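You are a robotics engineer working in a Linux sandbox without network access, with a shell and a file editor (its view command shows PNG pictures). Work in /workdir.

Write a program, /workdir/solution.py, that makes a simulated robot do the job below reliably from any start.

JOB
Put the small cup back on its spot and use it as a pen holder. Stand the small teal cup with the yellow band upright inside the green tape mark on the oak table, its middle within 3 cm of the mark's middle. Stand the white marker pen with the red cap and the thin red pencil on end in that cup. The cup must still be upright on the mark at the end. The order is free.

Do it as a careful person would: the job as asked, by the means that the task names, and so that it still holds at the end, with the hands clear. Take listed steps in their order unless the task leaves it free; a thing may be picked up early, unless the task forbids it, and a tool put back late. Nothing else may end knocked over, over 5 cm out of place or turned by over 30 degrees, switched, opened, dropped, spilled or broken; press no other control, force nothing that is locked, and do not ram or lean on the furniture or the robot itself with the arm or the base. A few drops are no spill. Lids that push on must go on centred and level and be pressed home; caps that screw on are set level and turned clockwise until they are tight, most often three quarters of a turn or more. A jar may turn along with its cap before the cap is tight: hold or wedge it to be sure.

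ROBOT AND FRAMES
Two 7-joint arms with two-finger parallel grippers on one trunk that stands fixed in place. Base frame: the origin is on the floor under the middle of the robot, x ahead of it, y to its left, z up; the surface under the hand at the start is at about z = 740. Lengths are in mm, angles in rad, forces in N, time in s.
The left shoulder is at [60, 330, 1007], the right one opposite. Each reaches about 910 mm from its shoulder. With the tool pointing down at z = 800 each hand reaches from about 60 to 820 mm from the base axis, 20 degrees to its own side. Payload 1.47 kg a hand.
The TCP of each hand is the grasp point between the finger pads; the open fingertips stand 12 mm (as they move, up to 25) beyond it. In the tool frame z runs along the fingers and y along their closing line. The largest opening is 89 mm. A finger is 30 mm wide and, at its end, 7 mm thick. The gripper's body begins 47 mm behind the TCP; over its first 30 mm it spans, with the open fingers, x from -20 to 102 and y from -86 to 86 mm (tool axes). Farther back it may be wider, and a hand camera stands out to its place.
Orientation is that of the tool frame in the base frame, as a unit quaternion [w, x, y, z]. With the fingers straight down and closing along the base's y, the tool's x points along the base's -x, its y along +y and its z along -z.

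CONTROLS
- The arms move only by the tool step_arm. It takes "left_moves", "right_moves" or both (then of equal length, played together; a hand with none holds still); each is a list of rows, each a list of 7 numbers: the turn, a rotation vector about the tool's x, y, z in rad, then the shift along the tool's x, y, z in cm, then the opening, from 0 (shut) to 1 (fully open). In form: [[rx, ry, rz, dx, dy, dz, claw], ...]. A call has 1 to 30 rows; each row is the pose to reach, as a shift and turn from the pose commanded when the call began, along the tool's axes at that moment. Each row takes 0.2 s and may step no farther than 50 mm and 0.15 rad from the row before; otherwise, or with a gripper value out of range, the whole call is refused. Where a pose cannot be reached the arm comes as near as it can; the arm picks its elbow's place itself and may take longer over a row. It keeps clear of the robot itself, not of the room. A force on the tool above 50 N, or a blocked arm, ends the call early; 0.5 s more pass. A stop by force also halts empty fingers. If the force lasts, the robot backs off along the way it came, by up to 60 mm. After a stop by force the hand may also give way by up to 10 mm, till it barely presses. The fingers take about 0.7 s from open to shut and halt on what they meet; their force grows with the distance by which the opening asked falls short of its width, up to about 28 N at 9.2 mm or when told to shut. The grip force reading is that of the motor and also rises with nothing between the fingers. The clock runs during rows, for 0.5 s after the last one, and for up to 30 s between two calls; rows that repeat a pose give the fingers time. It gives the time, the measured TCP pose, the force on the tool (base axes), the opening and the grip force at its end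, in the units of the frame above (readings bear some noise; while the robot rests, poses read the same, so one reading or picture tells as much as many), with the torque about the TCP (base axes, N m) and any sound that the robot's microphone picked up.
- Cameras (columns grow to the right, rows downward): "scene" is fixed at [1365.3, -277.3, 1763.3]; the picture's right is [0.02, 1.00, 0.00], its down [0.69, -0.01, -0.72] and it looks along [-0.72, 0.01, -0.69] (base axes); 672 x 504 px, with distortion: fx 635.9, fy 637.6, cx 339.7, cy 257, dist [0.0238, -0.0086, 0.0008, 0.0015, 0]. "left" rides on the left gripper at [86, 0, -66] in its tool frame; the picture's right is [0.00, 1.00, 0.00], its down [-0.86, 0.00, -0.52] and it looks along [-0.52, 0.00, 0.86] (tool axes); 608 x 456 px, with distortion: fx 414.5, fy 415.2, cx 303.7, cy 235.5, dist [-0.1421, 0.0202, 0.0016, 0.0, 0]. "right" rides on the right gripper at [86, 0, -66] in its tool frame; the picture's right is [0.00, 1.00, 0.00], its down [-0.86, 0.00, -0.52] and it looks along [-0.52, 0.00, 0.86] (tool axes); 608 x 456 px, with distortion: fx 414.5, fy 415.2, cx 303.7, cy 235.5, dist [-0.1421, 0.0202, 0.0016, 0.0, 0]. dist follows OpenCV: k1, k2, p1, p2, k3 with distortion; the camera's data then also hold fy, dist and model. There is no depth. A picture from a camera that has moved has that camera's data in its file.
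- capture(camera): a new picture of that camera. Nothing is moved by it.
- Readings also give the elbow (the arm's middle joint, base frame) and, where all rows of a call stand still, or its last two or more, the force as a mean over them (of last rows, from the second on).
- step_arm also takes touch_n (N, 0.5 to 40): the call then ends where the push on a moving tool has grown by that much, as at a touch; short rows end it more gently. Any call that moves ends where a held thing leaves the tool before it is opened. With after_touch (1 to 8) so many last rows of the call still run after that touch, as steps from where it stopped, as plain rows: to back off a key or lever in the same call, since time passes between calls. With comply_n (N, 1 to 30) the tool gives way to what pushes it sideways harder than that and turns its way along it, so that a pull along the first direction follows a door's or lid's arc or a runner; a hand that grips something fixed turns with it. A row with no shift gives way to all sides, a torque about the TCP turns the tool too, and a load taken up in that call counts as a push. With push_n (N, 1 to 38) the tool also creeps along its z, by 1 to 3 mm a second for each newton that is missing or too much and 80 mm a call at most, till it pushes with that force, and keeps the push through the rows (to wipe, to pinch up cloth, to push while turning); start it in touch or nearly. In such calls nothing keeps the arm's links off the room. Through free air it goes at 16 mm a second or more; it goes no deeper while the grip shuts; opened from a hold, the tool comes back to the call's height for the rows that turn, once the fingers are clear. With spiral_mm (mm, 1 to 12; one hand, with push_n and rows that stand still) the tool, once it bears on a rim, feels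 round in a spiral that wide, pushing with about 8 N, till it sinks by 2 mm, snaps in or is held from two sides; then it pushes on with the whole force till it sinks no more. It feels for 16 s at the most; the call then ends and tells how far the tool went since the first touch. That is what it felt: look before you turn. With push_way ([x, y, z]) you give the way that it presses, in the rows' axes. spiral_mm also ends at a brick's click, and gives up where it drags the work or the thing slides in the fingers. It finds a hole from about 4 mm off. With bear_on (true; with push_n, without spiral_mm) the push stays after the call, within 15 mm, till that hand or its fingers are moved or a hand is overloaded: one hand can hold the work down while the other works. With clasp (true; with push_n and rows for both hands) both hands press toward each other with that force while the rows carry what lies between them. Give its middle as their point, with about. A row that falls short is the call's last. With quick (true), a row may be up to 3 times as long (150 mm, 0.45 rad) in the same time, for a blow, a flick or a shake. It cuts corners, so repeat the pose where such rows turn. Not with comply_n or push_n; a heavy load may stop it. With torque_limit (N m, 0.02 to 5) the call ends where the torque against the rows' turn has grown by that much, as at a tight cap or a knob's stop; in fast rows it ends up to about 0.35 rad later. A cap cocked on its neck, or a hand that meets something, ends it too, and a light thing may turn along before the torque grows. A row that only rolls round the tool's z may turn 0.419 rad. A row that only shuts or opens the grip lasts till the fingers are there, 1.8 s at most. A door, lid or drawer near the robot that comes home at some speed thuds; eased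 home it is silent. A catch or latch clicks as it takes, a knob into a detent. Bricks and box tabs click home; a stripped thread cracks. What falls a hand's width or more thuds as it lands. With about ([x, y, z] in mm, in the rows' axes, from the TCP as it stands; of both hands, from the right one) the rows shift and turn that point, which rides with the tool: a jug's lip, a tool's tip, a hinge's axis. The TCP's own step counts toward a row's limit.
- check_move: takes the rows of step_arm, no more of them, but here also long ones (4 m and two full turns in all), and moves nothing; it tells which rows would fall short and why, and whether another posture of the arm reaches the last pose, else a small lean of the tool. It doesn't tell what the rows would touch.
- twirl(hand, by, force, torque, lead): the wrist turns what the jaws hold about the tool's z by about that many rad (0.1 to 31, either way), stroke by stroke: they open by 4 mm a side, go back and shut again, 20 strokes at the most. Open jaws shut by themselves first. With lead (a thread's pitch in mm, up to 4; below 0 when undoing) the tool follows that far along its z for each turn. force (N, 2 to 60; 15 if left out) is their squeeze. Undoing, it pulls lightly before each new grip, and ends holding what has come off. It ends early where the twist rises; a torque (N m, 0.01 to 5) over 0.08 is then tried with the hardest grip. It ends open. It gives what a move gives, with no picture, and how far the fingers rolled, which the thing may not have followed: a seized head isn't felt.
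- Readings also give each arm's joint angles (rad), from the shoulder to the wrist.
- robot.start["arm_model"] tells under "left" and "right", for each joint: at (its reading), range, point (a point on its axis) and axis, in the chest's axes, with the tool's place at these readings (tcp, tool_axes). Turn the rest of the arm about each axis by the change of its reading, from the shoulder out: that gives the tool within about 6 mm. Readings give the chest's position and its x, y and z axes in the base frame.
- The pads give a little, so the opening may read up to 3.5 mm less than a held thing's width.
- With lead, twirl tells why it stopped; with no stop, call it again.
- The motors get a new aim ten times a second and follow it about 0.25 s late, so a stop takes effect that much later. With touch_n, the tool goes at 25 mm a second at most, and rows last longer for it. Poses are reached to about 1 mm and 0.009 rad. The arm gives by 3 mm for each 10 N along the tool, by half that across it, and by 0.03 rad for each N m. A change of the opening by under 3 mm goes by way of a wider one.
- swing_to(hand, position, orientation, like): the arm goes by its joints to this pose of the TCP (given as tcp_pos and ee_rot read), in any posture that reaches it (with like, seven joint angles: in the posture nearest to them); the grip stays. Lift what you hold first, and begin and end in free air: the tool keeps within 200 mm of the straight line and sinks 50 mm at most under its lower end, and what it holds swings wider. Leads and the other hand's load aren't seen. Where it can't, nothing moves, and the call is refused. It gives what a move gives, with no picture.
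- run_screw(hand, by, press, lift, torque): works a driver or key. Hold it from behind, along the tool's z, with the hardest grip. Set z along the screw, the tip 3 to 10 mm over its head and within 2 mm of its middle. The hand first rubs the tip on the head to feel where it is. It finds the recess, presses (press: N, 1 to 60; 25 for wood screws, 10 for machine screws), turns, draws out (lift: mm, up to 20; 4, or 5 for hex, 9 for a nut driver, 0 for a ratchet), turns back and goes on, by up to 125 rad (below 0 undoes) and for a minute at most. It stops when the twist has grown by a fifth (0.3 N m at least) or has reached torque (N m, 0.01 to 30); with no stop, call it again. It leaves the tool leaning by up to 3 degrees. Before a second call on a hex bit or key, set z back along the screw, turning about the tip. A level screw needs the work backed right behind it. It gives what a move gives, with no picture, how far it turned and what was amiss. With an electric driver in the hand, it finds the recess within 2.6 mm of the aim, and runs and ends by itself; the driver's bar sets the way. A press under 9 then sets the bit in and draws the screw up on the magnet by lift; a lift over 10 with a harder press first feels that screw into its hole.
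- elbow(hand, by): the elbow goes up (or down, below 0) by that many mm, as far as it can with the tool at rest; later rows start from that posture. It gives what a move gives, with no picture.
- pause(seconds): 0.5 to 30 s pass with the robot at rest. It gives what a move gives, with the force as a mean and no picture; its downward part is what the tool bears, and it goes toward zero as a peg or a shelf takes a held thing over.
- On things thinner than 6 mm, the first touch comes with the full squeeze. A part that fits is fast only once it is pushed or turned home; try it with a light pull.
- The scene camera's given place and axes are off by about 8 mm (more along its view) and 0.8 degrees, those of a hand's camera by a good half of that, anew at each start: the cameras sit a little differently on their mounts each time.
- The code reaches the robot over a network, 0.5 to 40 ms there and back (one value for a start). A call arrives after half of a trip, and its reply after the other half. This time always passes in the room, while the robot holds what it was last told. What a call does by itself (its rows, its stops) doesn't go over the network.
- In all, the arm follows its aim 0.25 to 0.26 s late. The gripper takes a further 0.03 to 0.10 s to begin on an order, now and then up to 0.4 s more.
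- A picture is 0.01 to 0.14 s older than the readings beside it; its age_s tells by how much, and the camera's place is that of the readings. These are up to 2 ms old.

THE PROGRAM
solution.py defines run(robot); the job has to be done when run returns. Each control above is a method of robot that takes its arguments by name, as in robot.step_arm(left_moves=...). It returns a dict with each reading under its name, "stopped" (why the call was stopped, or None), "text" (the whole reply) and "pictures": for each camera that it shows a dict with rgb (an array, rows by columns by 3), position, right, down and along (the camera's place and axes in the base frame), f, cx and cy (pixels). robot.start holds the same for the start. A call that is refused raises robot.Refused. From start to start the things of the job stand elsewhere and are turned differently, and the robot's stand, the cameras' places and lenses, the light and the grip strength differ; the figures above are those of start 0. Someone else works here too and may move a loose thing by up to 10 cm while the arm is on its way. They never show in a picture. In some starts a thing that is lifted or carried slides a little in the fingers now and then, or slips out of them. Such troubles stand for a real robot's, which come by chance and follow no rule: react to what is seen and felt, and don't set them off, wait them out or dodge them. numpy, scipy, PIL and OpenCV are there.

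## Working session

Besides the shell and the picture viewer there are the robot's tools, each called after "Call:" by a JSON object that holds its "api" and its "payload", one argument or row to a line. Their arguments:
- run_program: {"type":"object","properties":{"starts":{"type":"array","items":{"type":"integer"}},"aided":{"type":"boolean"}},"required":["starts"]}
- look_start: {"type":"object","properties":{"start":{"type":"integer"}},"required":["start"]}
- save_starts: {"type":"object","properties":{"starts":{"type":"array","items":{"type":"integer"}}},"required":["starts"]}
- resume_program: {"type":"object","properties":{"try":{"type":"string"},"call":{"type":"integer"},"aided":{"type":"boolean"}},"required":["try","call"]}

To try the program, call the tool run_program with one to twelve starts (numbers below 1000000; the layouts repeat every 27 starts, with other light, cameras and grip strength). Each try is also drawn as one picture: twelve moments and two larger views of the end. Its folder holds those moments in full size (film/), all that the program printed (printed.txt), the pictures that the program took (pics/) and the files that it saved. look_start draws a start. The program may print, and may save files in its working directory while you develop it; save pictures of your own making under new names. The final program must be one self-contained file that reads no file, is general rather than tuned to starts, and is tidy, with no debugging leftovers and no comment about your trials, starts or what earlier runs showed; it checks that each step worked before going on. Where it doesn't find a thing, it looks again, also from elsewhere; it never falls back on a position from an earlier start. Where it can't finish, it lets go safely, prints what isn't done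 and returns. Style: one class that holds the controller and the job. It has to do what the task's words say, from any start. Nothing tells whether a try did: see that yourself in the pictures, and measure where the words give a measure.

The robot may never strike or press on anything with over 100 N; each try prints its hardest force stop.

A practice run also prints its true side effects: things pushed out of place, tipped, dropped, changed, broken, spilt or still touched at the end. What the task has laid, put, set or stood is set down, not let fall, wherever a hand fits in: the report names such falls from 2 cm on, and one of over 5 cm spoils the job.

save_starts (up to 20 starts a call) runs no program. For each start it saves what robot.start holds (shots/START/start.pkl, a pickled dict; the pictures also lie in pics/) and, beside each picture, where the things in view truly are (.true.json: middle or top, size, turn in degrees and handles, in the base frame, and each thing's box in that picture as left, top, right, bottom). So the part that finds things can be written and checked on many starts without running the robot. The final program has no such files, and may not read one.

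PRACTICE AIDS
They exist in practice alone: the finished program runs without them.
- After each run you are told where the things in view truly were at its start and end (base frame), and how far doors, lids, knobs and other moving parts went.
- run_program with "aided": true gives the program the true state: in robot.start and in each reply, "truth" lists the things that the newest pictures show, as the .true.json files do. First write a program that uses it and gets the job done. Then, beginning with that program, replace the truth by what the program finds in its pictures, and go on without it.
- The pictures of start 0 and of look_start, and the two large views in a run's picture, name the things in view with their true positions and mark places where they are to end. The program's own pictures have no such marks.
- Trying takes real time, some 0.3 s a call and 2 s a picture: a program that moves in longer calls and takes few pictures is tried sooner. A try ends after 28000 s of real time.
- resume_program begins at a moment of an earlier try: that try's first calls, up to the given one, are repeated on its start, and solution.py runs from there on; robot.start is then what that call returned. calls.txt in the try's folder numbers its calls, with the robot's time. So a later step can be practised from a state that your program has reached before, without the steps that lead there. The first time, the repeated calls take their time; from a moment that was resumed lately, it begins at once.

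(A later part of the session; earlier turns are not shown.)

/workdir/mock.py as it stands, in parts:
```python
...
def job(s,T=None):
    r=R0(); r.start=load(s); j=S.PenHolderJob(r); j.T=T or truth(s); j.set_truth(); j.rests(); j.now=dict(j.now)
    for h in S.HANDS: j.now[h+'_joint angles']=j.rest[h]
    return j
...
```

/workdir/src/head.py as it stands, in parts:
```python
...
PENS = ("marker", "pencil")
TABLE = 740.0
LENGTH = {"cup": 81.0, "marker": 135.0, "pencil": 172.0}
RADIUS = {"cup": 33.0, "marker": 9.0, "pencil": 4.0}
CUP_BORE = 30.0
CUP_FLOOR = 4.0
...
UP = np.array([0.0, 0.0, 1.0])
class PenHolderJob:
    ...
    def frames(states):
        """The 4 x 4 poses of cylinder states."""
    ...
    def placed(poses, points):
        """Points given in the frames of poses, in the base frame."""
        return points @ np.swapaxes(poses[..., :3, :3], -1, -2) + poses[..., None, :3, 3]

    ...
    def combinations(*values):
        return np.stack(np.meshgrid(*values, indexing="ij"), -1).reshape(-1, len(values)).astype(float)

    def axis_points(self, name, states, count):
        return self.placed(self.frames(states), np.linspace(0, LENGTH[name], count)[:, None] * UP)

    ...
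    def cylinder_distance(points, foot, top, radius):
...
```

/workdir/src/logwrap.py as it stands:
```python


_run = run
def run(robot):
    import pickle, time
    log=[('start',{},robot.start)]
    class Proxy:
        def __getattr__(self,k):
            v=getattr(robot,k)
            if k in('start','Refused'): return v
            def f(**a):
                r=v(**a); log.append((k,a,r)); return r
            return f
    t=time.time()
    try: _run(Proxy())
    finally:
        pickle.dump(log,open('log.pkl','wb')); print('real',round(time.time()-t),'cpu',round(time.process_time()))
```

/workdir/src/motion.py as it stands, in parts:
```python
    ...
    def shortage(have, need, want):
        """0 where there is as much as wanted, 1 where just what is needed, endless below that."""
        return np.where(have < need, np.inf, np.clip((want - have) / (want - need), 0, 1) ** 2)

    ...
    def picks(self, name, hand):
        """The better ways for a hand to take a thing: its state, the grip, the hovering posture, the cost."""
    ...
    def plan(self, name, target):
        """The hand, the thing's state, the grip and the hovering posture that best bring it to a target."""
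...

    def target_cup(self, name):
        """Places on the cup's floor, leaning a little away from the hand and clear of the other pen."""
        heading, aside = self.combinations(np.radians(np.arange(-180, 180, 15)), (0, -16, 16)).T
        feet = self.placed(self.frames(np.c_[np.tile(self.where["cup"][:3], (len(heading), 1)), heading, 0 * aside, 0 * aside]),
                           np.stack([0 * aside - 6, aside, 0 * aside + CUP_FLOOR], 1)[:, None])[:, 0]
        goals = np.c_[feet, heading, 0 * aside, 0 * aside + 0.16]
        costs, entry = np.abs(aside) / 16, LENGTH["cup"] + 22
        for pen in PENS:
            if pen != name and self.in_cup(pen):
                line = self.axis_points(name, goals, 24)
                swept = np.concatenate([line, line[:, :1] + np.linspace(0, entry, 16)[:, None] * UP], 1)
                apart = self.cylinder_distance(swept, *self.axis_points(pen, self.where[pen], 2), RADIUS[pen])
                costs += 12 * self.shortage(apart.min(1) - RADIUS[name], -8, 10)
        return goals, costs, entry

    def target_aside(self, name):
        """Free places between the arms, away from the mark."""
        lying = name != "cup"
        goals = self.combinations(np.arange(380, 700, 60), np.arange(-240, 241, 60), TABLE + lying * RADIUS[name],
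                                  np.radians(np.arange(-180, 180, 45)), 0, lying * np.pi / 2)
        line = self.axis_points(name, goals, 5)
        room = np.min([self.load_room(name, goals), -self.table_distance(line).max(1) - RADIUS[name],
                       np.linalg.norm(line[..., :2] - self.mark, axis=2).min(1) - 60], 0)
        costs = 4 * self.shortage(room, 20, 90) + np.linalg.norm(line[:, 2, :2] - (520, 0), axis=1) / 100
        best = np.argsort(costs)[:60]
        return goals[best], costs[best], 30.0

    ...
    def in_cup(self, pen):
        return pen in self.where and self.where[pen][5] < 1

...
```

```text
    marker [(3.1), (2.8)] right slant 90 camtop False roll 0.0 lift 36.0 head [-122. -120.] q [ 0.9   0.17 -0.    2.53 -0.    0.45 -0.11] [ 0.45  1.2  -0.37  0.99 -0.67  1.98 -0.85] elb 285.0 t 1.5
    pencil [(11.0), (4.8)] right slant 90 camtop True roll 0.0 lift 36.0 head [ -44. -105.] q [ 0.79  0.56 -0.51  2.    0.42  0.69  0.79] [ 1.01  1.15 -0.98  1.56 -0.37  1.47  2.09] elb 259.0 t 1.0
2
    cup [(0.7), (1.8)] left slant 0 camtop True roll 0.0 lift 36.0 head [-40. -40.] q [ 0.54  0.74  0.    1.45 -0.    0.95 -0.16] [ 0.19  0.66 -0.06  1.59  0.05  0.89 -0.59] elb 294.0 t 1.3
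    marker NO PLAN
    pencil [(1.4)] left slant 90 camtop False roll 0.0 lift 36.0 head [111.  75.] q [ 0.95  0.59 -0.96  2.22  0.77  0.72 -1.76] [ 1.26  1.41 -1.22  1.43 -0.17  1.17 -1.29] elb 210.0 t 0.5
3
    cup [(1.7)] right slant 45 camtop False roll 0.0 lift 36.0 head [-160. -120.] q [ 0.73  0.5  -0.5   2.01  0.12  1.47 -0.22] [ 0.36  1.   -0.51  1.23 -0.25  1.4  -0.97] elb 258.0 t 1.1
    marker [(1.3)] right slant 90 camtop False roll 0.0 lift 36.0 head [-79. -75.] q [ 1.65  0.4  -0.88  2.38  0.58  0.58 -1.46] [ 1.18  1.31 -1.21  1.96 -0.44  0.64 -1.07] elb 215.0 t 1.3
    pencil [(4.3)] right slant 80 camtop True roll 0.0 lift 36.0 head [-53. -60.] q [ 0.46  0.9  -0.5   1.37  0.6   1.11  0.72] [ 1.32  1.25 -1.38  2.3  -0.24  0.11  1.73] elb 240.0 t 0.8
4
    cup [(1.1), (1.1)] left slant 0 camtop False roll 0.0 lift 36.0 head [160. 240.] q [ 0.48  0.57  0.    1.74 -0.    0.83  0.13] [ 0.48  0.56 -0.28  1.79  0.2   0.82  1.15] elb 256.0 t 1.3
    marker [(4.7)] right slant 75 camtop True roll -0.15 lift 36.0 head [152.  75.] q [ 0.1   0.79  0.    1.58 -0.06  0.47 -2.48] [ 0.17  0.95  0.72  1.47  1.47  0.26 -2.28] elb 306.0 t 0.7
    pencil [(4.7), (4.6)] right slant 80 camtop False roll 0.0 lift 36.0 head [153.  90.] q [ 1.47  0.42 -0.52  2.23  0.06  0.53  1.4 ] [ 0.58  0.92 -0.09  1.27  1.64  0.99  1.04] elb 198.0 t 1.0
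5
    cup [(0.7), (1.1)] left slant 0 camtop True roll 0.0 lift 36.0 head [-20. -20.] q [ 0.88  0.49 -0.51  1.95  0.33  0.78 -0.16] [ 0.68  0.61 -0.51  1.78  0.38  0.86 -0.36] elb 227.0 t 1.2
    marker [(4.4)] right slant 75 camtop True roll 0.15 lift 36.0 head [-121.   15.] q [ 0.38  0.9  -0.5   1.47  0.84  0.71  1.58] [ 1.61  1.25 -1.15  1.65 -0.36 -0.15  1.55] elb 258.0 t 0.7
    pencil [(4.6), (4.7)] left slant 80 camtop False roll 0.0 lift 36.0 head [128.  30.] q [ 0.62  0.68 -0.    1.72  0.09  0.57 -0.36] [ 0.8   0.37 -0.26  2.16 -1.73  0.94 -0.63] elb 272.0 t 0.9
6
    cup [(1.3), (1.6)] left slant 25 camtop True roll 0.0 lift 36.0 head [-20.   0.] q [ 1.05  0.93 -0.51  1.4   0.45  0.5   0.11] [ 0.73  0.45 -0.49  2.22  0.64  0.12 -0.3 ] elb 240.0 t 1.1
    marker NO PLAN
    pencil [(5.5)] left slant 90 camtop True roll 0.0 lift 36.0 head [-114.   75.] q [ 1.04  0.68 -0.99  2.14 -2.31 -0.79  0.66] [ 1.36  1.2  -1.09  1.65 -0.4   1.17  2.02] elb 224.0 t 1.0
7
    cup [(0.9)] right slant 0 camtop False roll 0.0 lift 36.0 head [160. 160.] q [ 0.96  0.67 -0.99  1.98  0.73  0.9  -0.08] [ 0.76  0.68 -0.99  1.96  0.73  0.91 -0.26] elb 222.0 t 1.2
    marker [(2.5)] right slant 75 camtop False roll 0.0 lift 36.0 head [-59. -60.] q [ 0.91  0.55 -0.98  2.4  -2.18 -0.86  0.19] [ 1.26  1.47 -1.46  1.79 -2.63 -0.58  1.13] elb 221.0 t 1.4
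    pencil [(4.6)] right slant 90 camtop True roll 0.0 lift 36.0 head [-69. -75.] q [ 0.29  1.09 -0.5   1.05  0.49  1.11  1.01] [ 1.4   1.28 -1.27  2.06 -0.34  0.73  1.98] elb 275.0 t 0.5
8
    cup [(3.2)] right slant 60 camtop True roll 0.0 lift 36.0 head [0. 0.] q [ 0.46  1.35 -0.43  0.81 -0.9   0.1   1.44] [ 1.29  1.09 -0.63  1.34 -0.97  0.43  1.95] elb 218.0 t 0.6
    marker [(1.2), (1.1)] right slant 90 camtop True roll 0.0 lift 36.0 head [ 67. 105.] q [ 0.46  0.9   0.    1.29  0.    0.95 -0.71] [ 0.08  1.38  0.87  0.98  0.71  0.96 -1.99] elb 296.0 t 1.5
    pencil [(4.4), (6.2)] left slant 80 camtop True roll 0.0 lift 36.0 head [82. 90.] q [ 1.14  0.45 -0.9   2.31  0.86  0.71  1.01] [ 1.23  1.32 -1.16  1.22 -0.04  1.59  1.88] elb 225.0 t 0.9
9
    cup [(0.9), (1.6)] left slant 0 camtop False roll 0.0 lift 36.0 head [-160. -160.] q [ 0.98  0.73 -0.99  1.9   0.76  0.95 -0.03] [ 1.01  0.81 -0.95  1.74  0.77  1.01  0.11] elb 180.0 t 1.2
    marker [(4.5), (3.6)] right slant 90 camtop True roll 0.15 lift 36.0 head [-24.  90.] q [ 0.29  1.17 -0.5   0.91  0.66  1.13  0.22] [ 0.06  1.15  0.76  1.33  1.26  0.68 -2.32] elb 287.0 t 1.4
    pencil [(8.4)] left slant 80 camtop True roll 0.0 lift 36.0 head [-59.  90.] q [ 0.74  0.43 -0.    2.06 -0.07  0.81 -0.24] [ 0.75  1.11 -0.3   0.95 -0.75  1.83  2.17] elb 313.0 t 1.0
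10
    cup [(1.3), (1.6)] left slant 25 camtop True roll 0.0 lift 36.0 head [-20.  20.] q [ 0.32  0.96 -0.    1.24  0.02  0.51 -0.04] [ 0.73  0.45 -0.54  2.21 -0.13  0.18  0.74] elb 251.0 t 1.1
    marker [(3.1), (1.0)] right slant 90 camtop True roll 0.0 lift 36.0 head [72. 90.] q [ 0.36  0.91 -0.    1.26 -0.    0.96 -0.9 ] [ 0.07  1.36  1.03  1.2   0.86  0.49 -2.14] elb 282.0 t 1.6
    pencil [(5.9)] left slant 90 camtop True roll 0.0 lift 36.0 head [13. 90.] q [ 0.4   0.69 -0.5   1.77  0.45  0.79 -0.1 ] [ 1.29  1.49 -1.3   1.36  0.01  1.5   1.81] elb 269.0 t 0.5
11
    cup [(0.8), (1.3)] left slant 0 camtop False roll 0.0 lift 36.0 head [160. 160.] q [ 0.41  0.68 -0.    1.56 -0.    0.9   0.06] [ 0.2   0.51 -0.05  1.84  0.03  0.79 -0.22] elb 298.0 t 1.3
    marker [(2.0)] right slant 90 camtop True roll 0.0 lift 36.0 head [ 6. 90.] q [ 0.36  1.14 -0.5   0.95  0.49  1.16 -0.18] [ 0.26  1.18  0.62  1.16  1.35  0.71 -2.28] elb 253.0 t 0.8
    pencil [(4.2), (4.5)] left slant 80 camtop False roll 0.0 lift 36.0 head [103.  90.] q [ 0.49  0.9   0.    1.31  0.18  0.82 -0.97] [ 0.82  0.88 -0.39  1.38 -0.73  1.64 -0.88] elb 212.0 t 1.0
12
    cup [(1.2), (2.7)] left slant 25 camtop True roll 0.0 lift 36.0 head [0. 0.] q [ 0.65  0.93 -0.51  1.42  0.5   0.49  0.02] [ 0.84  0.48 -0.53  2.19  0.52  0.14 -0.09] elb 222.0 t 1.1
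    marker [(2.4)] left slant 60 camtop False roll 0.0 lift 36.0 head [-160. -300.] q [ 1.34  1.19 -1.    1.52  0.75  0.61  0.66] [ 1.28  0.71 -0.9   1.88 -0.49  0.83 -1.23] elb 195.0 t 1.6
    pencil [(7.4)] left slant 70 camtop True roll 0.0 lift 36.0 head [-108.   45.] q [ 1.68  0.44 -1.09  2.49  0.11  0.55 -1.36] [ 1.8   1.55 -1.47  2.14  0.86  0.59  0.88] elb 232.0 t 0.9
13
    cup [(1.3), (1.2)] right slant 25 camtop True roll 0.0 lift 36.0 head [0. 0.] q [ 0.97  0.53 -0.57  2.14  0.4   0.17  0.13] [ 1.16  1.16 -0.65  1.    0.32  0.81  0.76] elb 202.0 t 1.2
    marker [(2.8)] left slant 50 camtop False roll 0.0 lift 36.0 head [127.  90.] q [ 0.46  1.02 -0.    1.27  0.99  0.36 -1.32] [ 0.89  0.78 -0.58  1.42 -0.26  1.34 -1.08] elb 220.0 t 1.3
    pencil [(4.5), (4.4)] right slant 80 camtop True roll 0.0 lift 36.0 head [52. 90.] q [ 0.85  0.74 -0.    1.55 -0.01  1.03 -0.05] [ 0.02  1.12  0.88  1.32  0.81  0.53 -1.92] elb 285.0 t 0.9
14
    cup [(1.3), (1.7)] left slant 25 camtop True roll 0.0 lift 36.0 head [-40.   0.] q [ 0.65  1.   -0.    1.15  0.04  0.55 -0.08] [ 0.52  0.54 -0.29  2.01  0.12  0.18  0.2 ] elb 252.0 t 1.0
    marker NO PLAN
    pencil [(1.1), (0.9)] right slant 90 camtop True roll 0.0 lift 36.0 head [118.  90.] q [ 0.82  0.67 -0.    1.71 -0.    0.77 -1.24] [ 0.17  1.19  0.64  1.07  1.18  0.8  -2.12] elb 257.0 t 1.1
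15
    cup [(0.7), (1.1)] left slant 0 camtop True roll 0.0 lift 36.0 head [0. 0.] q [ 0.62  0.8  -0.5   1.45  0.42  0.99  0.02] [ 0.7   0.62 -0.54  1.78  0.4   0.86 -0.02] elb 224.0 t 1.2
    marker [(3.6)] left slant 50 camtop False roll 0.0 lift 36.0 head [-154. -285.] q [ 0.96  1.27 -0.5   0.87 -0.26  0.84  1.46] [ 0.45  0.57  0.06  1.63 -0.77  1.26 -0.97] elb 271.0 t 1.6
    pencil [(5.6)] left slant 70 camtop True roll 0.0 lift 36.0 head [-40.  75.] q [ 1.35  0.89 -1.    1.78  0.66  1.27 -0.61] [ 1.42  1.63 -1.63  1.47  0.61  1.33  1.37] elb 142.0 t 0.9
16
    cup [(1.1), (1.6)] left slant 0 camtop True roll 0.0 lift 36.0 head [-40. -40.] q [ 0.95  0.72 -0.99  1.91  0.76  0.94 -1.11] [ 1.01  0.81 -0.95  1.75  0.77  1.   -0.93] elb 186.0 t 1.2
    marker [(7.3), (1.1)] right slant 75 camtop True roll 0.0 lift 36.0 head [70. 60.] q [ 0.3   0.83 -0.    1.4  -0.23  1.09 -0.8 ] [-0.02  1.24  1.13  1.69  0.33 -0.43 -1.39] elb 288.0 t 1.2
    pencil [(5.4)] left slant 70 camtop True roll 0.0 lift 36.0 head [-65.  45.] q [ 1.46  0.73 -1.    2.06  0.47  1.01 -0.95] [ 1.8   1.56 -1.48  2.14  0.88  0.6   0.87] elb 195.0 t 1.0
17
    cup [(1.2)] left slant 25 camtop True roll 0.0 lift 36.0 head [0. 0.] q [ 0.57  0.99 -0.5   1.29  0.52  0.55 -0.03] [ 0.86  0.49 -0.54  2.18  0.55  0.14 -0.11] elb 219.0 t 0.7
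    marker [(1.3), (4.4)] left slant 90 camtop False roll 0.0 lift 36.0 head [54. 60.] q [ 0.44  0.53  0.    1.94 -0.    0.67 -1.76] [ 0.96  0.8  -0.36  1.73 -1.17  1.35 -0.69] elb 254.0 t 1.5
    pencil [(4.8)] left slant 90 camtop True roll 0.0 lift 36.0 head [60. 75.] q [ 1.1   0.51 -0.94  2.29  0.7   0.66  0.69] [ 1.4   1.53 -1.34  1.4   0.02  1.29  1.76] elb 210.0 t 1.0
18
    cup [(1.2), (1.2)] left slant 25 camtop True roll 0.0 lift 36.0 head [-20. -20.] q [ 1.08  0.84 -0.51  1.58  0.47  0.42  0.06] [ 0.57  0.43 -0.27  2.17  0.77  0.16 -0.74] elb 256.0 t 1.2
    marker [(2.9), (2.6)] right slant 90 camtop True roll -0.15 lift 36.0 head [ 83. 105.] q [ 0.43  1.02 -0.    1.1  -0.1   0.89 -0.96] [ 0.07  1.38  0.9   0.99  0.68  0.95 -1.98] elb 294.0 t 1.5
    pencil [(4.7), (4.6)] right slant 80 camtop False roll 0.0 lift 36.0 head [162.  90.] q [ 0.88  0.49  0.    2.02 -0.3   0.59  1.44] [0.21 0.89 0.53 1.44 1.32 0.68 0.98] elb 257.0 t 1.0
19
    cup [(1.2), (1.6)] left slant 25 camtop True roll 0.0 lift 36.0 head [0. 0.] q [ 0.69  1.02 -0.5   1.24  0.41  0.58  0.19] [ 0.81  0.48 -0.5   2.19  0.46  0.13 -0.04] elb 227.0 t 1.0
    marker [(5.0)] right slant 75 camtop False roll 0.15 lift 36.0 head [-170.   60.] q [ 0.6   0.8  -0.51  1.7   0.41  0.49 -0.26] [ 0.6   0.97 -0.08  1.51 -0.84 -0.66 -2.56] elb 247.0 t 0.8
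    pencil [(5.2)] left slant 90 camtop False roll 0.0 lift 70.0 head [65. 75.] q [ 0.41  0.57  0.    1.87 -0.    0.7  -1.6 ] [ 0.87  0.97 -0.33  1.34 -0.97  1.62 -0.87] elb 261.0 t 0.9
20
    cup [(0.7), (1.1)] left slant 0 camtop True roll 0.0 lift 36.0 head [0. 0.] q [ 0.74  0.48 -0.51  1.97  0.33  0.77  0.04] [ 0.66  0.6  -0.49  1.78  0.36  0.85  0.  ] elb 240.0 t 1.2
    marker [(3.0), (1.0)] right slant 90 camtop True roll 0.0 lift 36.0 head [90. 90.] q [ 0.26  0.83 -0.    1.41 -0.    0.9  -1.31] [ 0.01  1.2   0.86  1.34  1.15  0.62 -2.3 ] elb 298.0 t 1.3
    pencil [(7.4)] left slant 70 camtop False roll 0.0 lift 36.0 head [-148. -285.] q [ 0.97  0.91 -0.5   1.46  0.1   0.72  1.16] [ 0.82  0.65 -0.27  1.62 -0.84  1.41 -0.89] elb 248.0 t 0.9
21
    cup [(1.0), (1.1)] left slant 0 camtop True roll 0.0 lift 36.0 head [-20.  40.] q [ 0.49  0.65 -0.    1.61  0.    0.88  0.14] [ 0.44  0.55 -0.23  1.79  0.16  0.82  0.83] elb 262.0 t 1.2
    marker NO PLAN
    pencil [(2.5), (5.0)] left slant 70 camtop False roll 0.0 lift 36.0 head [170.  45.] q [ 1.08  0.78 -0.51  1.76  0.43  0.4   0.2 ] [ 1.09  0.44 -0.61  2.04 -1.18  0.86 -0.91] elb 244.0 t 1.2
22
    cup [(0.7), (1.5)] left slant 0 camtop False roll 0.0 lift 36.0 head [-180. -180.] q [ 0.58  0.64 -0.5   1.72  0.38  0.88 -0.09] [ 0.67  0.6  -0.5   1.78  0.37  0.85  0.  ] elb 240.0 t 1.2
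    marker [(2.4), (1.3)] right slant 90 camtop False roll 0.0 lift 36.0 head [137.  90.] q [ 0.67  0.66 -0.5   1.83  0.44  0.77  0.68] [0.47 0.99 0.07 1.33 1.77 1.06 0.8 ] elb 227.0 t 1.3
    pencil [(5.5)] left slant 80 camtop True roll 0.0 lift 36.0 head [32. 90.] q [ 1.02  0.71 -0.99  2.04  0.84  1.02  0.09] [ 1.29  1.58 -1.5   1.2   0.32  1.63  1.67] elb 180.0 t 0.8
23
    cup [(0.7), (1.3)] left slant 0 camtop False roll 0.0 lift 36.0 head [-180. -180.] q [ 0.69  0.54 -0.5   1.88  0.35  0.81  0.  ] [ 0.61  0.58 -0.51  1.83  0.37  0.83 -0.09] elb 244.0 t 1.2
    marker [(1.2), (3.3)] left slant 90 camtop True roll 0.0 lift 36.0 head [-32.  45.] q [ 0.43  0.84  0.    1.39  0.    0.91 -0.13] [ 1.71  1.48 -1.31  2.21 -0.25  0.3   1.96] elb 262.0 t 1.5
    pencil [(6.0)] left slant 90 camtop False roll 0.0 lift 36.0 head [-23.  30.] q [ 0.79  0.9  -1.    1.81 -2.22 -0.98 -1.02] [ 1.58  0.83 -1.22  2.29 -1.8   0.54 -0.17] elb 242.0 t 0.4
24
    cup [(1.0), (1.1)] left slant 0 camtop False roll 0.0 lift 36.0 head [160. 240.] q [ 0.42  0.76 -0.    1.42  0.    0.96  0.07] [ 0.49  0.56 -0.28  1.79  0.2   0.82  1.15] elb 255.0 t 1.2
    marker [(2.2), (3.8)] left slant 60 camtop False roll 0.0 lift 36.0 head [156.  60.] q [ 1.04  0.87 -0.5   1.69  0.96  0.23 -0.52] [ 1.25  0.68 -0.85  1.88 -0.54  0.85 -1.2 ] elb 192.0 t 1.5
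    pencil [(4.9)] left slant 80 camtop True roll 0.0 lift 36.0 head [-45.  75.] q [ 0.97  0.58 -0.5   1.92  0.28  0.89 -0.47] [ 1.33  1.23 -1.14  1.45 -0.17  1.25  1.86] elb 267.0 t 0.9
25
    cup [(1.2), (1.1)] right slant 25 camtop True roll 0.0 lift 36.0 head [20. 20.] q [ 0.35  0.64  0.    1.82 -0.    0.25  0.  ] [ 0.89  0.98 -0.16  1.19 -0.12  0.59  0.56] elb 261.0 t 1.1
    marker NO PLAN
    pencil [(1.6), (1.7)] left slant 90 camtop False roll 0.0 lift 36.0 head [ 5. 15.] q [ 1.04  0.99 -1.    1.66 -2.2  -1.05 -0.18] [ 1.69  0.99 -1.29  2.24 -2.19  0.4   0.24] elb 139.0 t 0.9
26
    cup [(1.3), (1.1)] right slant 25 camtop True roll 0.0 lift 36.0 head [20. 20.] q [ 0.32  0.69 -0.    1.72  0.04  0.29 -0.07] [ 0.91  0.98 -0.18  1.19 -0.09  0.59  0.55] elb 262.0 t 1.1
    marker [(1.0), (1.5)] left slant 90 camtop False roll 0.0 lift 36.0 head [70. 75.] q [ 0.47  0.72  0.    1.61 -0.    0.81 -1.45] [ 0.95  1.   -0.42  1.41 -0.9   1.55 -0.83] elb 229.0 t 1.6
    pencil [(7.6)] left slant 90 camtop True roll 0.0 lift 36.0 head [-36.  30.] q [ 1.3   0.66 -0.98  2.14  0.81  0.77 -0.84] [ 1.44  1.24 -0.88  1.82  1.94 -0.64 -0.44] elb 208.0 t 0.9
real	1m28.290s
user	1m22.674s
sys	0m5.103s
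```

```bash
cd /workdir; python - <<'E'
import re
s=open('src/motion.py').read()
a=s.index('    def target_cup'); b=s.index('    def target_aside')
s=s[:a]+'''    def target_cup(self, name):
        """For each heading, the place on the cup's floor with most room for a pen that leans a little."""
        cup, entry, spread = self.where["cup"], LENGTH["cup"] + 22, np.arange(-21, 22, 3)
        headings = np.radians(np.arange(-180, 180, 15))
        goals = self.combinations(cup[0] + spread, cup[1] + spread, TABLE + CUP_FLOOR, headings, 0, 0.14)
        line = self.placed(self.frames(goals), np.linspace(0, LENGTH["cup"], 8)[:, None] * UP)
        room = CUP_BORE - np.linalg.norm(line[..., :2] - cup[:2], axis=2).max(1)
        for pen in PENS:
            if pen != name and self.in_cup(pen):
                fall = line[:, :1] + np.linspace(0, entry, 16)[:, None] * UP
                swept = np.concatenate([self.axis_points(name, goals, 24), fall], 1)
                apart = self.cylinder_distance(swept, *self.axis_points(pen, self.where[pen], 2), RADIUS[pen])
                room = np.minimum(room, apart.min(1))
        room = room.reshape(-1, len(headings)) - RADIUS[name]
        best = room.argmax(0) * len(headings) + np.arange(len(headings))
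        return goals[best], 12 * self.shortage(room.max(0), -6, 12), entry

'''+s[b:]
open('src/motion.py','w').write(s)
E
cat src/head.py src/motion.py src/aided.py > dev_aided.py; cat > t1.py <<'E'
from mock import *
for s in (2,6,14,21,25):
    j=job(s); j.where['cup']=np.r_[j.mark,740,0,0,0]; print(s,j.where['marker'])
    for h in S.HANDS:
        p=j.picks('marker',h)
        if p:
            for st,g,q,c in list(zip(*p))[:8]: print('  ',h,st[3:],round(np.degrees(np.arccos(-g[2,2]))),g[2,0]>0,q,round(c,1))
    print(j.plan('marker',j.target_aside('marker')) is not None)
E
python t1.py; cat dev_aided.py src/logwrap.py > solution.py
```

```text
2 [ 743.4  -151.69  749.      0.49    0.      1.57]
   right [-2.65  0.    1.57] 75 False [ 0.24  0.72 -0.01  1.4   0.1   0.77 -0.31] 0.3
   right [-2.65  0.    1.57] 75 False [ 0.24  0.72 -0.01  1.4   0.1   0.77 -0.31] 0.3
   right [-2.65  0.    1.57] 75 False [ 0.64  0.81 -0.58  1.37  0.62  0.87 -0.59] 0.5
   right [-2.65  0.    1.57] 75 False [ 0.64  0.81 -0.58  1.37  0.62  0.87 -0.59] 0.5
   right [-2.65  0.    1.57] 75 False [ 0.9   1.06 -1.1   1.33  1.13  1.11 -0.77] 0.6
   right [-2.65  0.    1.57] 75 False [ 0.9   1.06 -1.1   1.33  1.13  1.11 -0.77] 0.6
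   right [-2.65  0.    1.57] 75 True [ 0.9   1.06 -1.1   1.33  1.13  1.11  2.37] 0.9
   right [-2.65  0.    1.57] 75 True [ 0.64  0.81 -0.58  1.37  0.62  0.87  2.56] 0.9
True
6 [ 773.61 -150.84  749.      1.43    0.      1.57]
   right [-1.71  0.15  1.57] 90 False [ 0.3   0.97  0.    0.92 -0.07  1.11 -1.1 ] 2.4
   right [-1.71  0.15  1.57] 90 False [ 0.3   0.97  0.    0.92 -0.07  1.11 -1.1 ] 2.4
   right [-1.71  0.15  1.57] 90 False [ 0.55  1.04 -0.54  0.9   0.43  1.16 -1.29] 2.7
   right [-1.71  0.15  1.57] 90 False [ 0.06  1.04  0.54  0.9  -0.57  1.19 -0.92] 2.7
   right [-1.71  0.15  1.57] 90 False [ 0.06  1.04  0.54  0.9  -0.57  1.19 -0.92] 2.7
   right [-1.71  0.15  1.57] 90 False [ 0.72  1.2  -1.06  0.87  0.94  1.31 -1.44] 3.2
   right [-1.71  0.15  1.57] 90 True [ 0.3   0.97  0.    0.92 -0.07  1.11  2.04] 2.6
   right [-1.71  0.15  1.57] 90 True [ 0.55  1.04 -0.54  0.9   0.43  1.16  1.85] 2.8
True
14 [ 774.28 -203.47  749.      1.4     0.      1.57]
   right [-1.75  0.15  1.57] 90 False [ 0.23  0.9   0.    1.05 -0.07  1.06 -1.13] 1.8
   right [-1.75  0.15  1.57] 90 False [ 0.23  0.9   0.    1.05 -0.07  1.06 -1.13] 1.8
   right [-1.75  0.15  1.57] 90 False [ 0.52  0.97 -0.54  1.03  0.43  1.1  -1.35] 2.0
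   right [-1.75  0.15  1.57] 90 False [ 0.72  1.16 -1.07  1.    0.94  1.27 -1.52] 2.3
   right [-1.75  0.15  1.57] 90 False [-0.06  0.97  0.55  1.03 -0.56  1.13 -0.93] 2.3
   right [-1.75  0.15  1.57] 90 False [-0.06  0.97  0.55  1.03 -0.56  1.13 -0.93] 2.3
   right [-1.75  0.15  1.57] 90 True [ 0.23  0.9   0.    1.05 -0.07  1.06  2.01] 1.9
   right [-1.75  0.15  1.57] 90 True [ 0.52  0.97 -0.54  1.03  0.43  1.1   1.79] 2.0
True
21 [ 785.16 -256.39  749.      0.14    0.      1.57]
   right [-3.    0.    1.57] 75 False [ 0.46  0.89 -0.56  1.24  0.56  0.9  -0.32] 0.4
   right [-3.    0.    1.57] 75 False [ 0.46  0.89 -0.56  1.24  0.56  0.9  -0.32] 0.4
   right [-3.    0.    1.57] 75 False [ 0.1   0.8  -0.    1.26  0.02  0.82 -0.05] 0.5
   right [-3.    0.    1.57] 75 False [ 0.1   0.8  -0.    1.26  0.02  0.82 -0.05] 0.5
   right [-3.    0.    1.57] 75 False [ 0.69  1.11 -1.09  1.19  1.08  1.11 -0.5 ] 0.6
   right [-3.    0.    1.57] 75 False [ 0.69  1.11 -1.09  1.19  1.08  1.11 -0.5 ] 0.6
   right [-3.    0.    1.57] 75 True [ 0.69  1.11 -1.09  1.19  1.08  1.11  2.64] 1.6
   right [-3.   -0.15  1.57] 75 True [ 0.6   1.12 -1.08  1.16  1.22  1.21  2.57] 2.8
True
25 [ 739.29 -279.39  749.      0.7     0.      1.57]
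   right [-2.44  0.    1.57] 90 False [ 0.09  0.99  0.    0.85 -0.    1.3  -0.6 ] 0.9
   right [-2.44  0.    1.57] 90 False [ 0.09  0.99  0.    0.85 -0.    1.3  -0.6 ] 0.9
   right [-2.44  0.    1.57] 90 False [ 0.32  1.05 -0.53  0.83  0.46  1.35 -0.77] 1.0
   right [-2.44  0.    1.57] 90 False [ 0.32  1.05 -0.53  0.83  0.46  1.35 -0.77] 1.0
   right [-2.44  0.    1.57] 90 False [ 0.47  1.2  -1.04  0.8   0.94  1.49 -0.9 ] 1.4
   right [-2.44  0.15  1.57] 90 False [ 0.15  0.83  0.01  1.16 -0.15  1.08 -0.48] 1.7
   right [-2.44  0.    1.57] 90 True [ 0.32  1.05 -0.53  0.83  0.46  1.35  2.37] 1.2
   right [-2.44  0.    1.57] 90 True [ 0.09  0.99  0.    0.85 -0.    1.3   2.54] 1.3
True
```

Call:
{"api": "run_program", "payload": {
  "starts": [0,7,8,11],
  "aided": true
}}

```text
start 0: the program crashed; ended at 0 s after 0 calls; force stops 0; side effects: none; picture: runs/005_start0/film.png
truly, at the start (base frame, mm): small cup middle [259.0, -185.0, 780.0], turned -165.0 degrees; green tape mark top [533.0, -445.0, 740.0], turned -90.0 degrees; marker pen middle [488.0, -162.0, 749.0], turned 168.0 degrees; pencil middle [719.0, -267.0, 744.0], turned 12.0 degrees; foam windscreen middle [720.0, -117.0, 777.0], turned -26.0 degrees
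truly, at the end (base frame, mm): small cup middle [259.0, -185.0, 780.0], turned -165.0 degrees; green tape mark top [533.0, -445.0, 740.0], turned -90.0 degrees; marker pen middle [488.0, -162.0, 749.0], turned 168.0 degrees; pencil middle [719.0, -267.0, 744.0], turned 12.0 degrees; foam windscreen middle [720.0, -117.0, 777.0], turned -26.0 degrees
real 0 cpu 0
Traceback (most recent call last):
  File "solution.py", line 616, in run
    try: _run(Proxy())
         ~~~~^^^^^^^^^
  File "solution.py", line 601, in run
    PenHolderJob(robot).run()
    ~~~~~~~~~~~~~~~~~~~~~~~^^
  File "solution.py", line 581, in run
    for h in HANDS: self.swing(h,self.rest[h])
                    ~~~~~~~~~~^^^^^^^^^^^^^^^^
  File "solution.py", line 395, in swing
    raise RuntimeError(f"the {hand} arm has no clear way")
RuntimeError: the left arm has no clear way

start 7: the program crashed; ended at 0 s after 0 calls; force stops 0; side effects: none; picture: runs/005_start7/film.png
truly, at the start (base frame, mm): small cup middle [582.0, -298.0, 780.0], turned -74.0 degrees; green tape mark top [583.0, -394.0, 740.0], turned -90.0 degrees; marker pen middle [306.0, -188.0, 749.0], turned -59.0 degrees; pencil middle [730.0, -266.0, 744.0], turned -69.0 degrees
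truly, at the end (base frame, mm): small cup middle [582.0, -298.0, 780.0], turned -74.0 degrees; green tape mark top [583.0, -394.0, 740.0], turned -90.0 degrees; marker pen middle [306.0, -188.0, 749.0], turned -59.0 degrees; pencil middle [730.0, -266.0, 744.0], turned -69.0 degrees
real 0 cpu 0
Traceback (most recent call last):
  File "solution.py", line 616, in run
    try: _run(Proxy())
         ~~~~^^^^^^^^^
  File "solution.py", line 601, in run
    PenHolderJob(robot).run()
    ~~~~~~~~~~~~~~~~~~~~~~~^^
  File "solution.py", line 581, in run
    for h in HANDS: self.swing(h,self.rest[h])
                    ~~~~~~~~~~^^^^^^^^^^^^^^^^
  File "solution.py", line 395, in swing
    raise RuntimeError(f"the {hand} arm has no clear way")
RuntimeError: the left arm has no clear way

start 8: the program ran to its end; ended at 35 s after 42 calls; force stops 0; side effects: none; picture: runs/005_start8/film.png
truly, at the start (base frame, mm): small cup middle [883.0, -70.0, 780.0], turned -77.0 degrees; green tape mark top [617.0, 195.0, 740.0], turned 90.0 degrees; marker pen middle [637.0, -79.0, 749.0], turned -113.0 degrees; pencil middle [474.0, 148.0, 744.0], turned 82.0 degrees; foam windscreen middle [430.0, -133.0, 777.0], turned 154.0 degrees; microphone middle [376.0, -105.0, 768.0], turned 154.0 degrees; microphone mute button middle [344.0, -90.0, 783.0], slid to -0.0 (shut 0.0, open 2.0); black speaker middle [264.0, 169.0, 802.0], turned -38.0 degrees; red tomato tub middle [310.0, -530.0, 780.0], turned 120.0 degrees
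truly, at the end (base frame, mm): small cup middle [617.0, 195.0, 780.0], turned -77.0 degrees; marker pen middle [637.0, -79.0, 749.0], turned -113.0 degrees; pencil middle [474.0, 148.0, 744.0], turned 82.0 degrees; black speaker middle [264.0, 169.0, 802.0], turned -38.0 degrees; microphone mute button middle [344.0, -90.0, 783.0], slid to -0.0 (shut 0.0, open 2.0); microphone middle [376.0, -105.0, 768.0], turned 154.0 degrees; foam windscreen middle [430.0, -133.0, 777.0], turned 154.0 degrees
truly, parts that move: microphone mute button slides from 0 (shut) to 2 (open) mm: -0 at the start, -0 to -0 on the way, -0 at the end; speaker volume up button slides from 0 (shut) to 2 (open) mm: -0 at the start, -0 to -0 on the way, -0 at the end; speaker play button slides from 0 (shut) to 2 (open) mm: -0 at the start, -0 to -0 on the way, -0 at the end; yellow pole clamp slides from -547 (shut) to 514 (open) mm: -0 at the start, -0 to -0 on the way, -0 at the end
lowered cup 0.0
TROUBLE 33.2 the right arm has no clear way
TROUBLE 34.6 the right arm has no clear way
TROUBLE 34.6 the right arm has no clear way
TROUBLE 34.6 the right arm has no clear way
TROUBLE 34.6 the right arm has no clear way
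TROUBLE 34.6 the right arm has no clear way
TROUBLE 34.6 the right arm has no clear way
real 97 cpu 2

start 11: the program ran to its end; ended at 34 s after 41 calls; force stops 0; side effects: none; picture: runs/005_start11/film.png
truly, at the start (base frame, mm): small cup middle [625.0, 82.0, 780.0], turned -32.0 degrees; green tape mark top [617.0, 244.0, 740.0], turned 90.0 degrees; marker pen middle [711.0, -251.0, 749.0], turned 6.0 degrees; pencil middle [669.0, -67.0, 744.0], turned -77.0 degrees; black speaker middle [264.0, 219.0, 802.0], turned -38.0 degrees; microphone mute button middle [344.0, -40.0, 783.0], slid to -0.0 (shut 0.0, open 2.0); foam windscreen middle [430.0, -83.0, 777.0], turned 154.0 degrees; microphone middle [375.0, -56.0, 768.0], turned 154.0 degrees
truly, at the end (base frame, mm): small cup middle [617.0, 244.0, 780.0], turned -32.0 degrees; green tape mark top [617.0, 244.0, 740.0], turned 90.0 degrees; marker pen middle [711.0, -251.0, 749.0], turned 6.0 degrees; pencil middle [669.0, -67.0, 744.0], turned -77.0 degrees; black speaker middle [264.0, 219.0, 802.0], turned -38.0 degrees; foam windscreen middle [430.0, -83.0, 777.0], turned 154.0 degrees; microphone middle [375.0, -56.0, 768.0], turned 154.0 degrees; microphone mute button middle [344.0, -40.0, 783.0], slid to -0.0 (shut 0.0, open 2.0)
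truly, parts that move: microphone mute button slides from 0 (shut) to 2 (open) mm: -0 at the start, -0 to -0 on the way, -0 at the end
lowered cup 0.09999999999990905
TROUBLE 32.9 the left arm has no clear way
TROUBLE 32.9 the left arm has no clear way
TROUBLE 32.9 the left arm has no clear way
TROUBLE 32.9 the left arm has no clear way
TROUBLE 32.9 the left arm has no clear way
TROUBLE 32.9 the left arm has no clear way
TROUBLE 32.9 the left arm has no clear way
real 94 cpu 2
```

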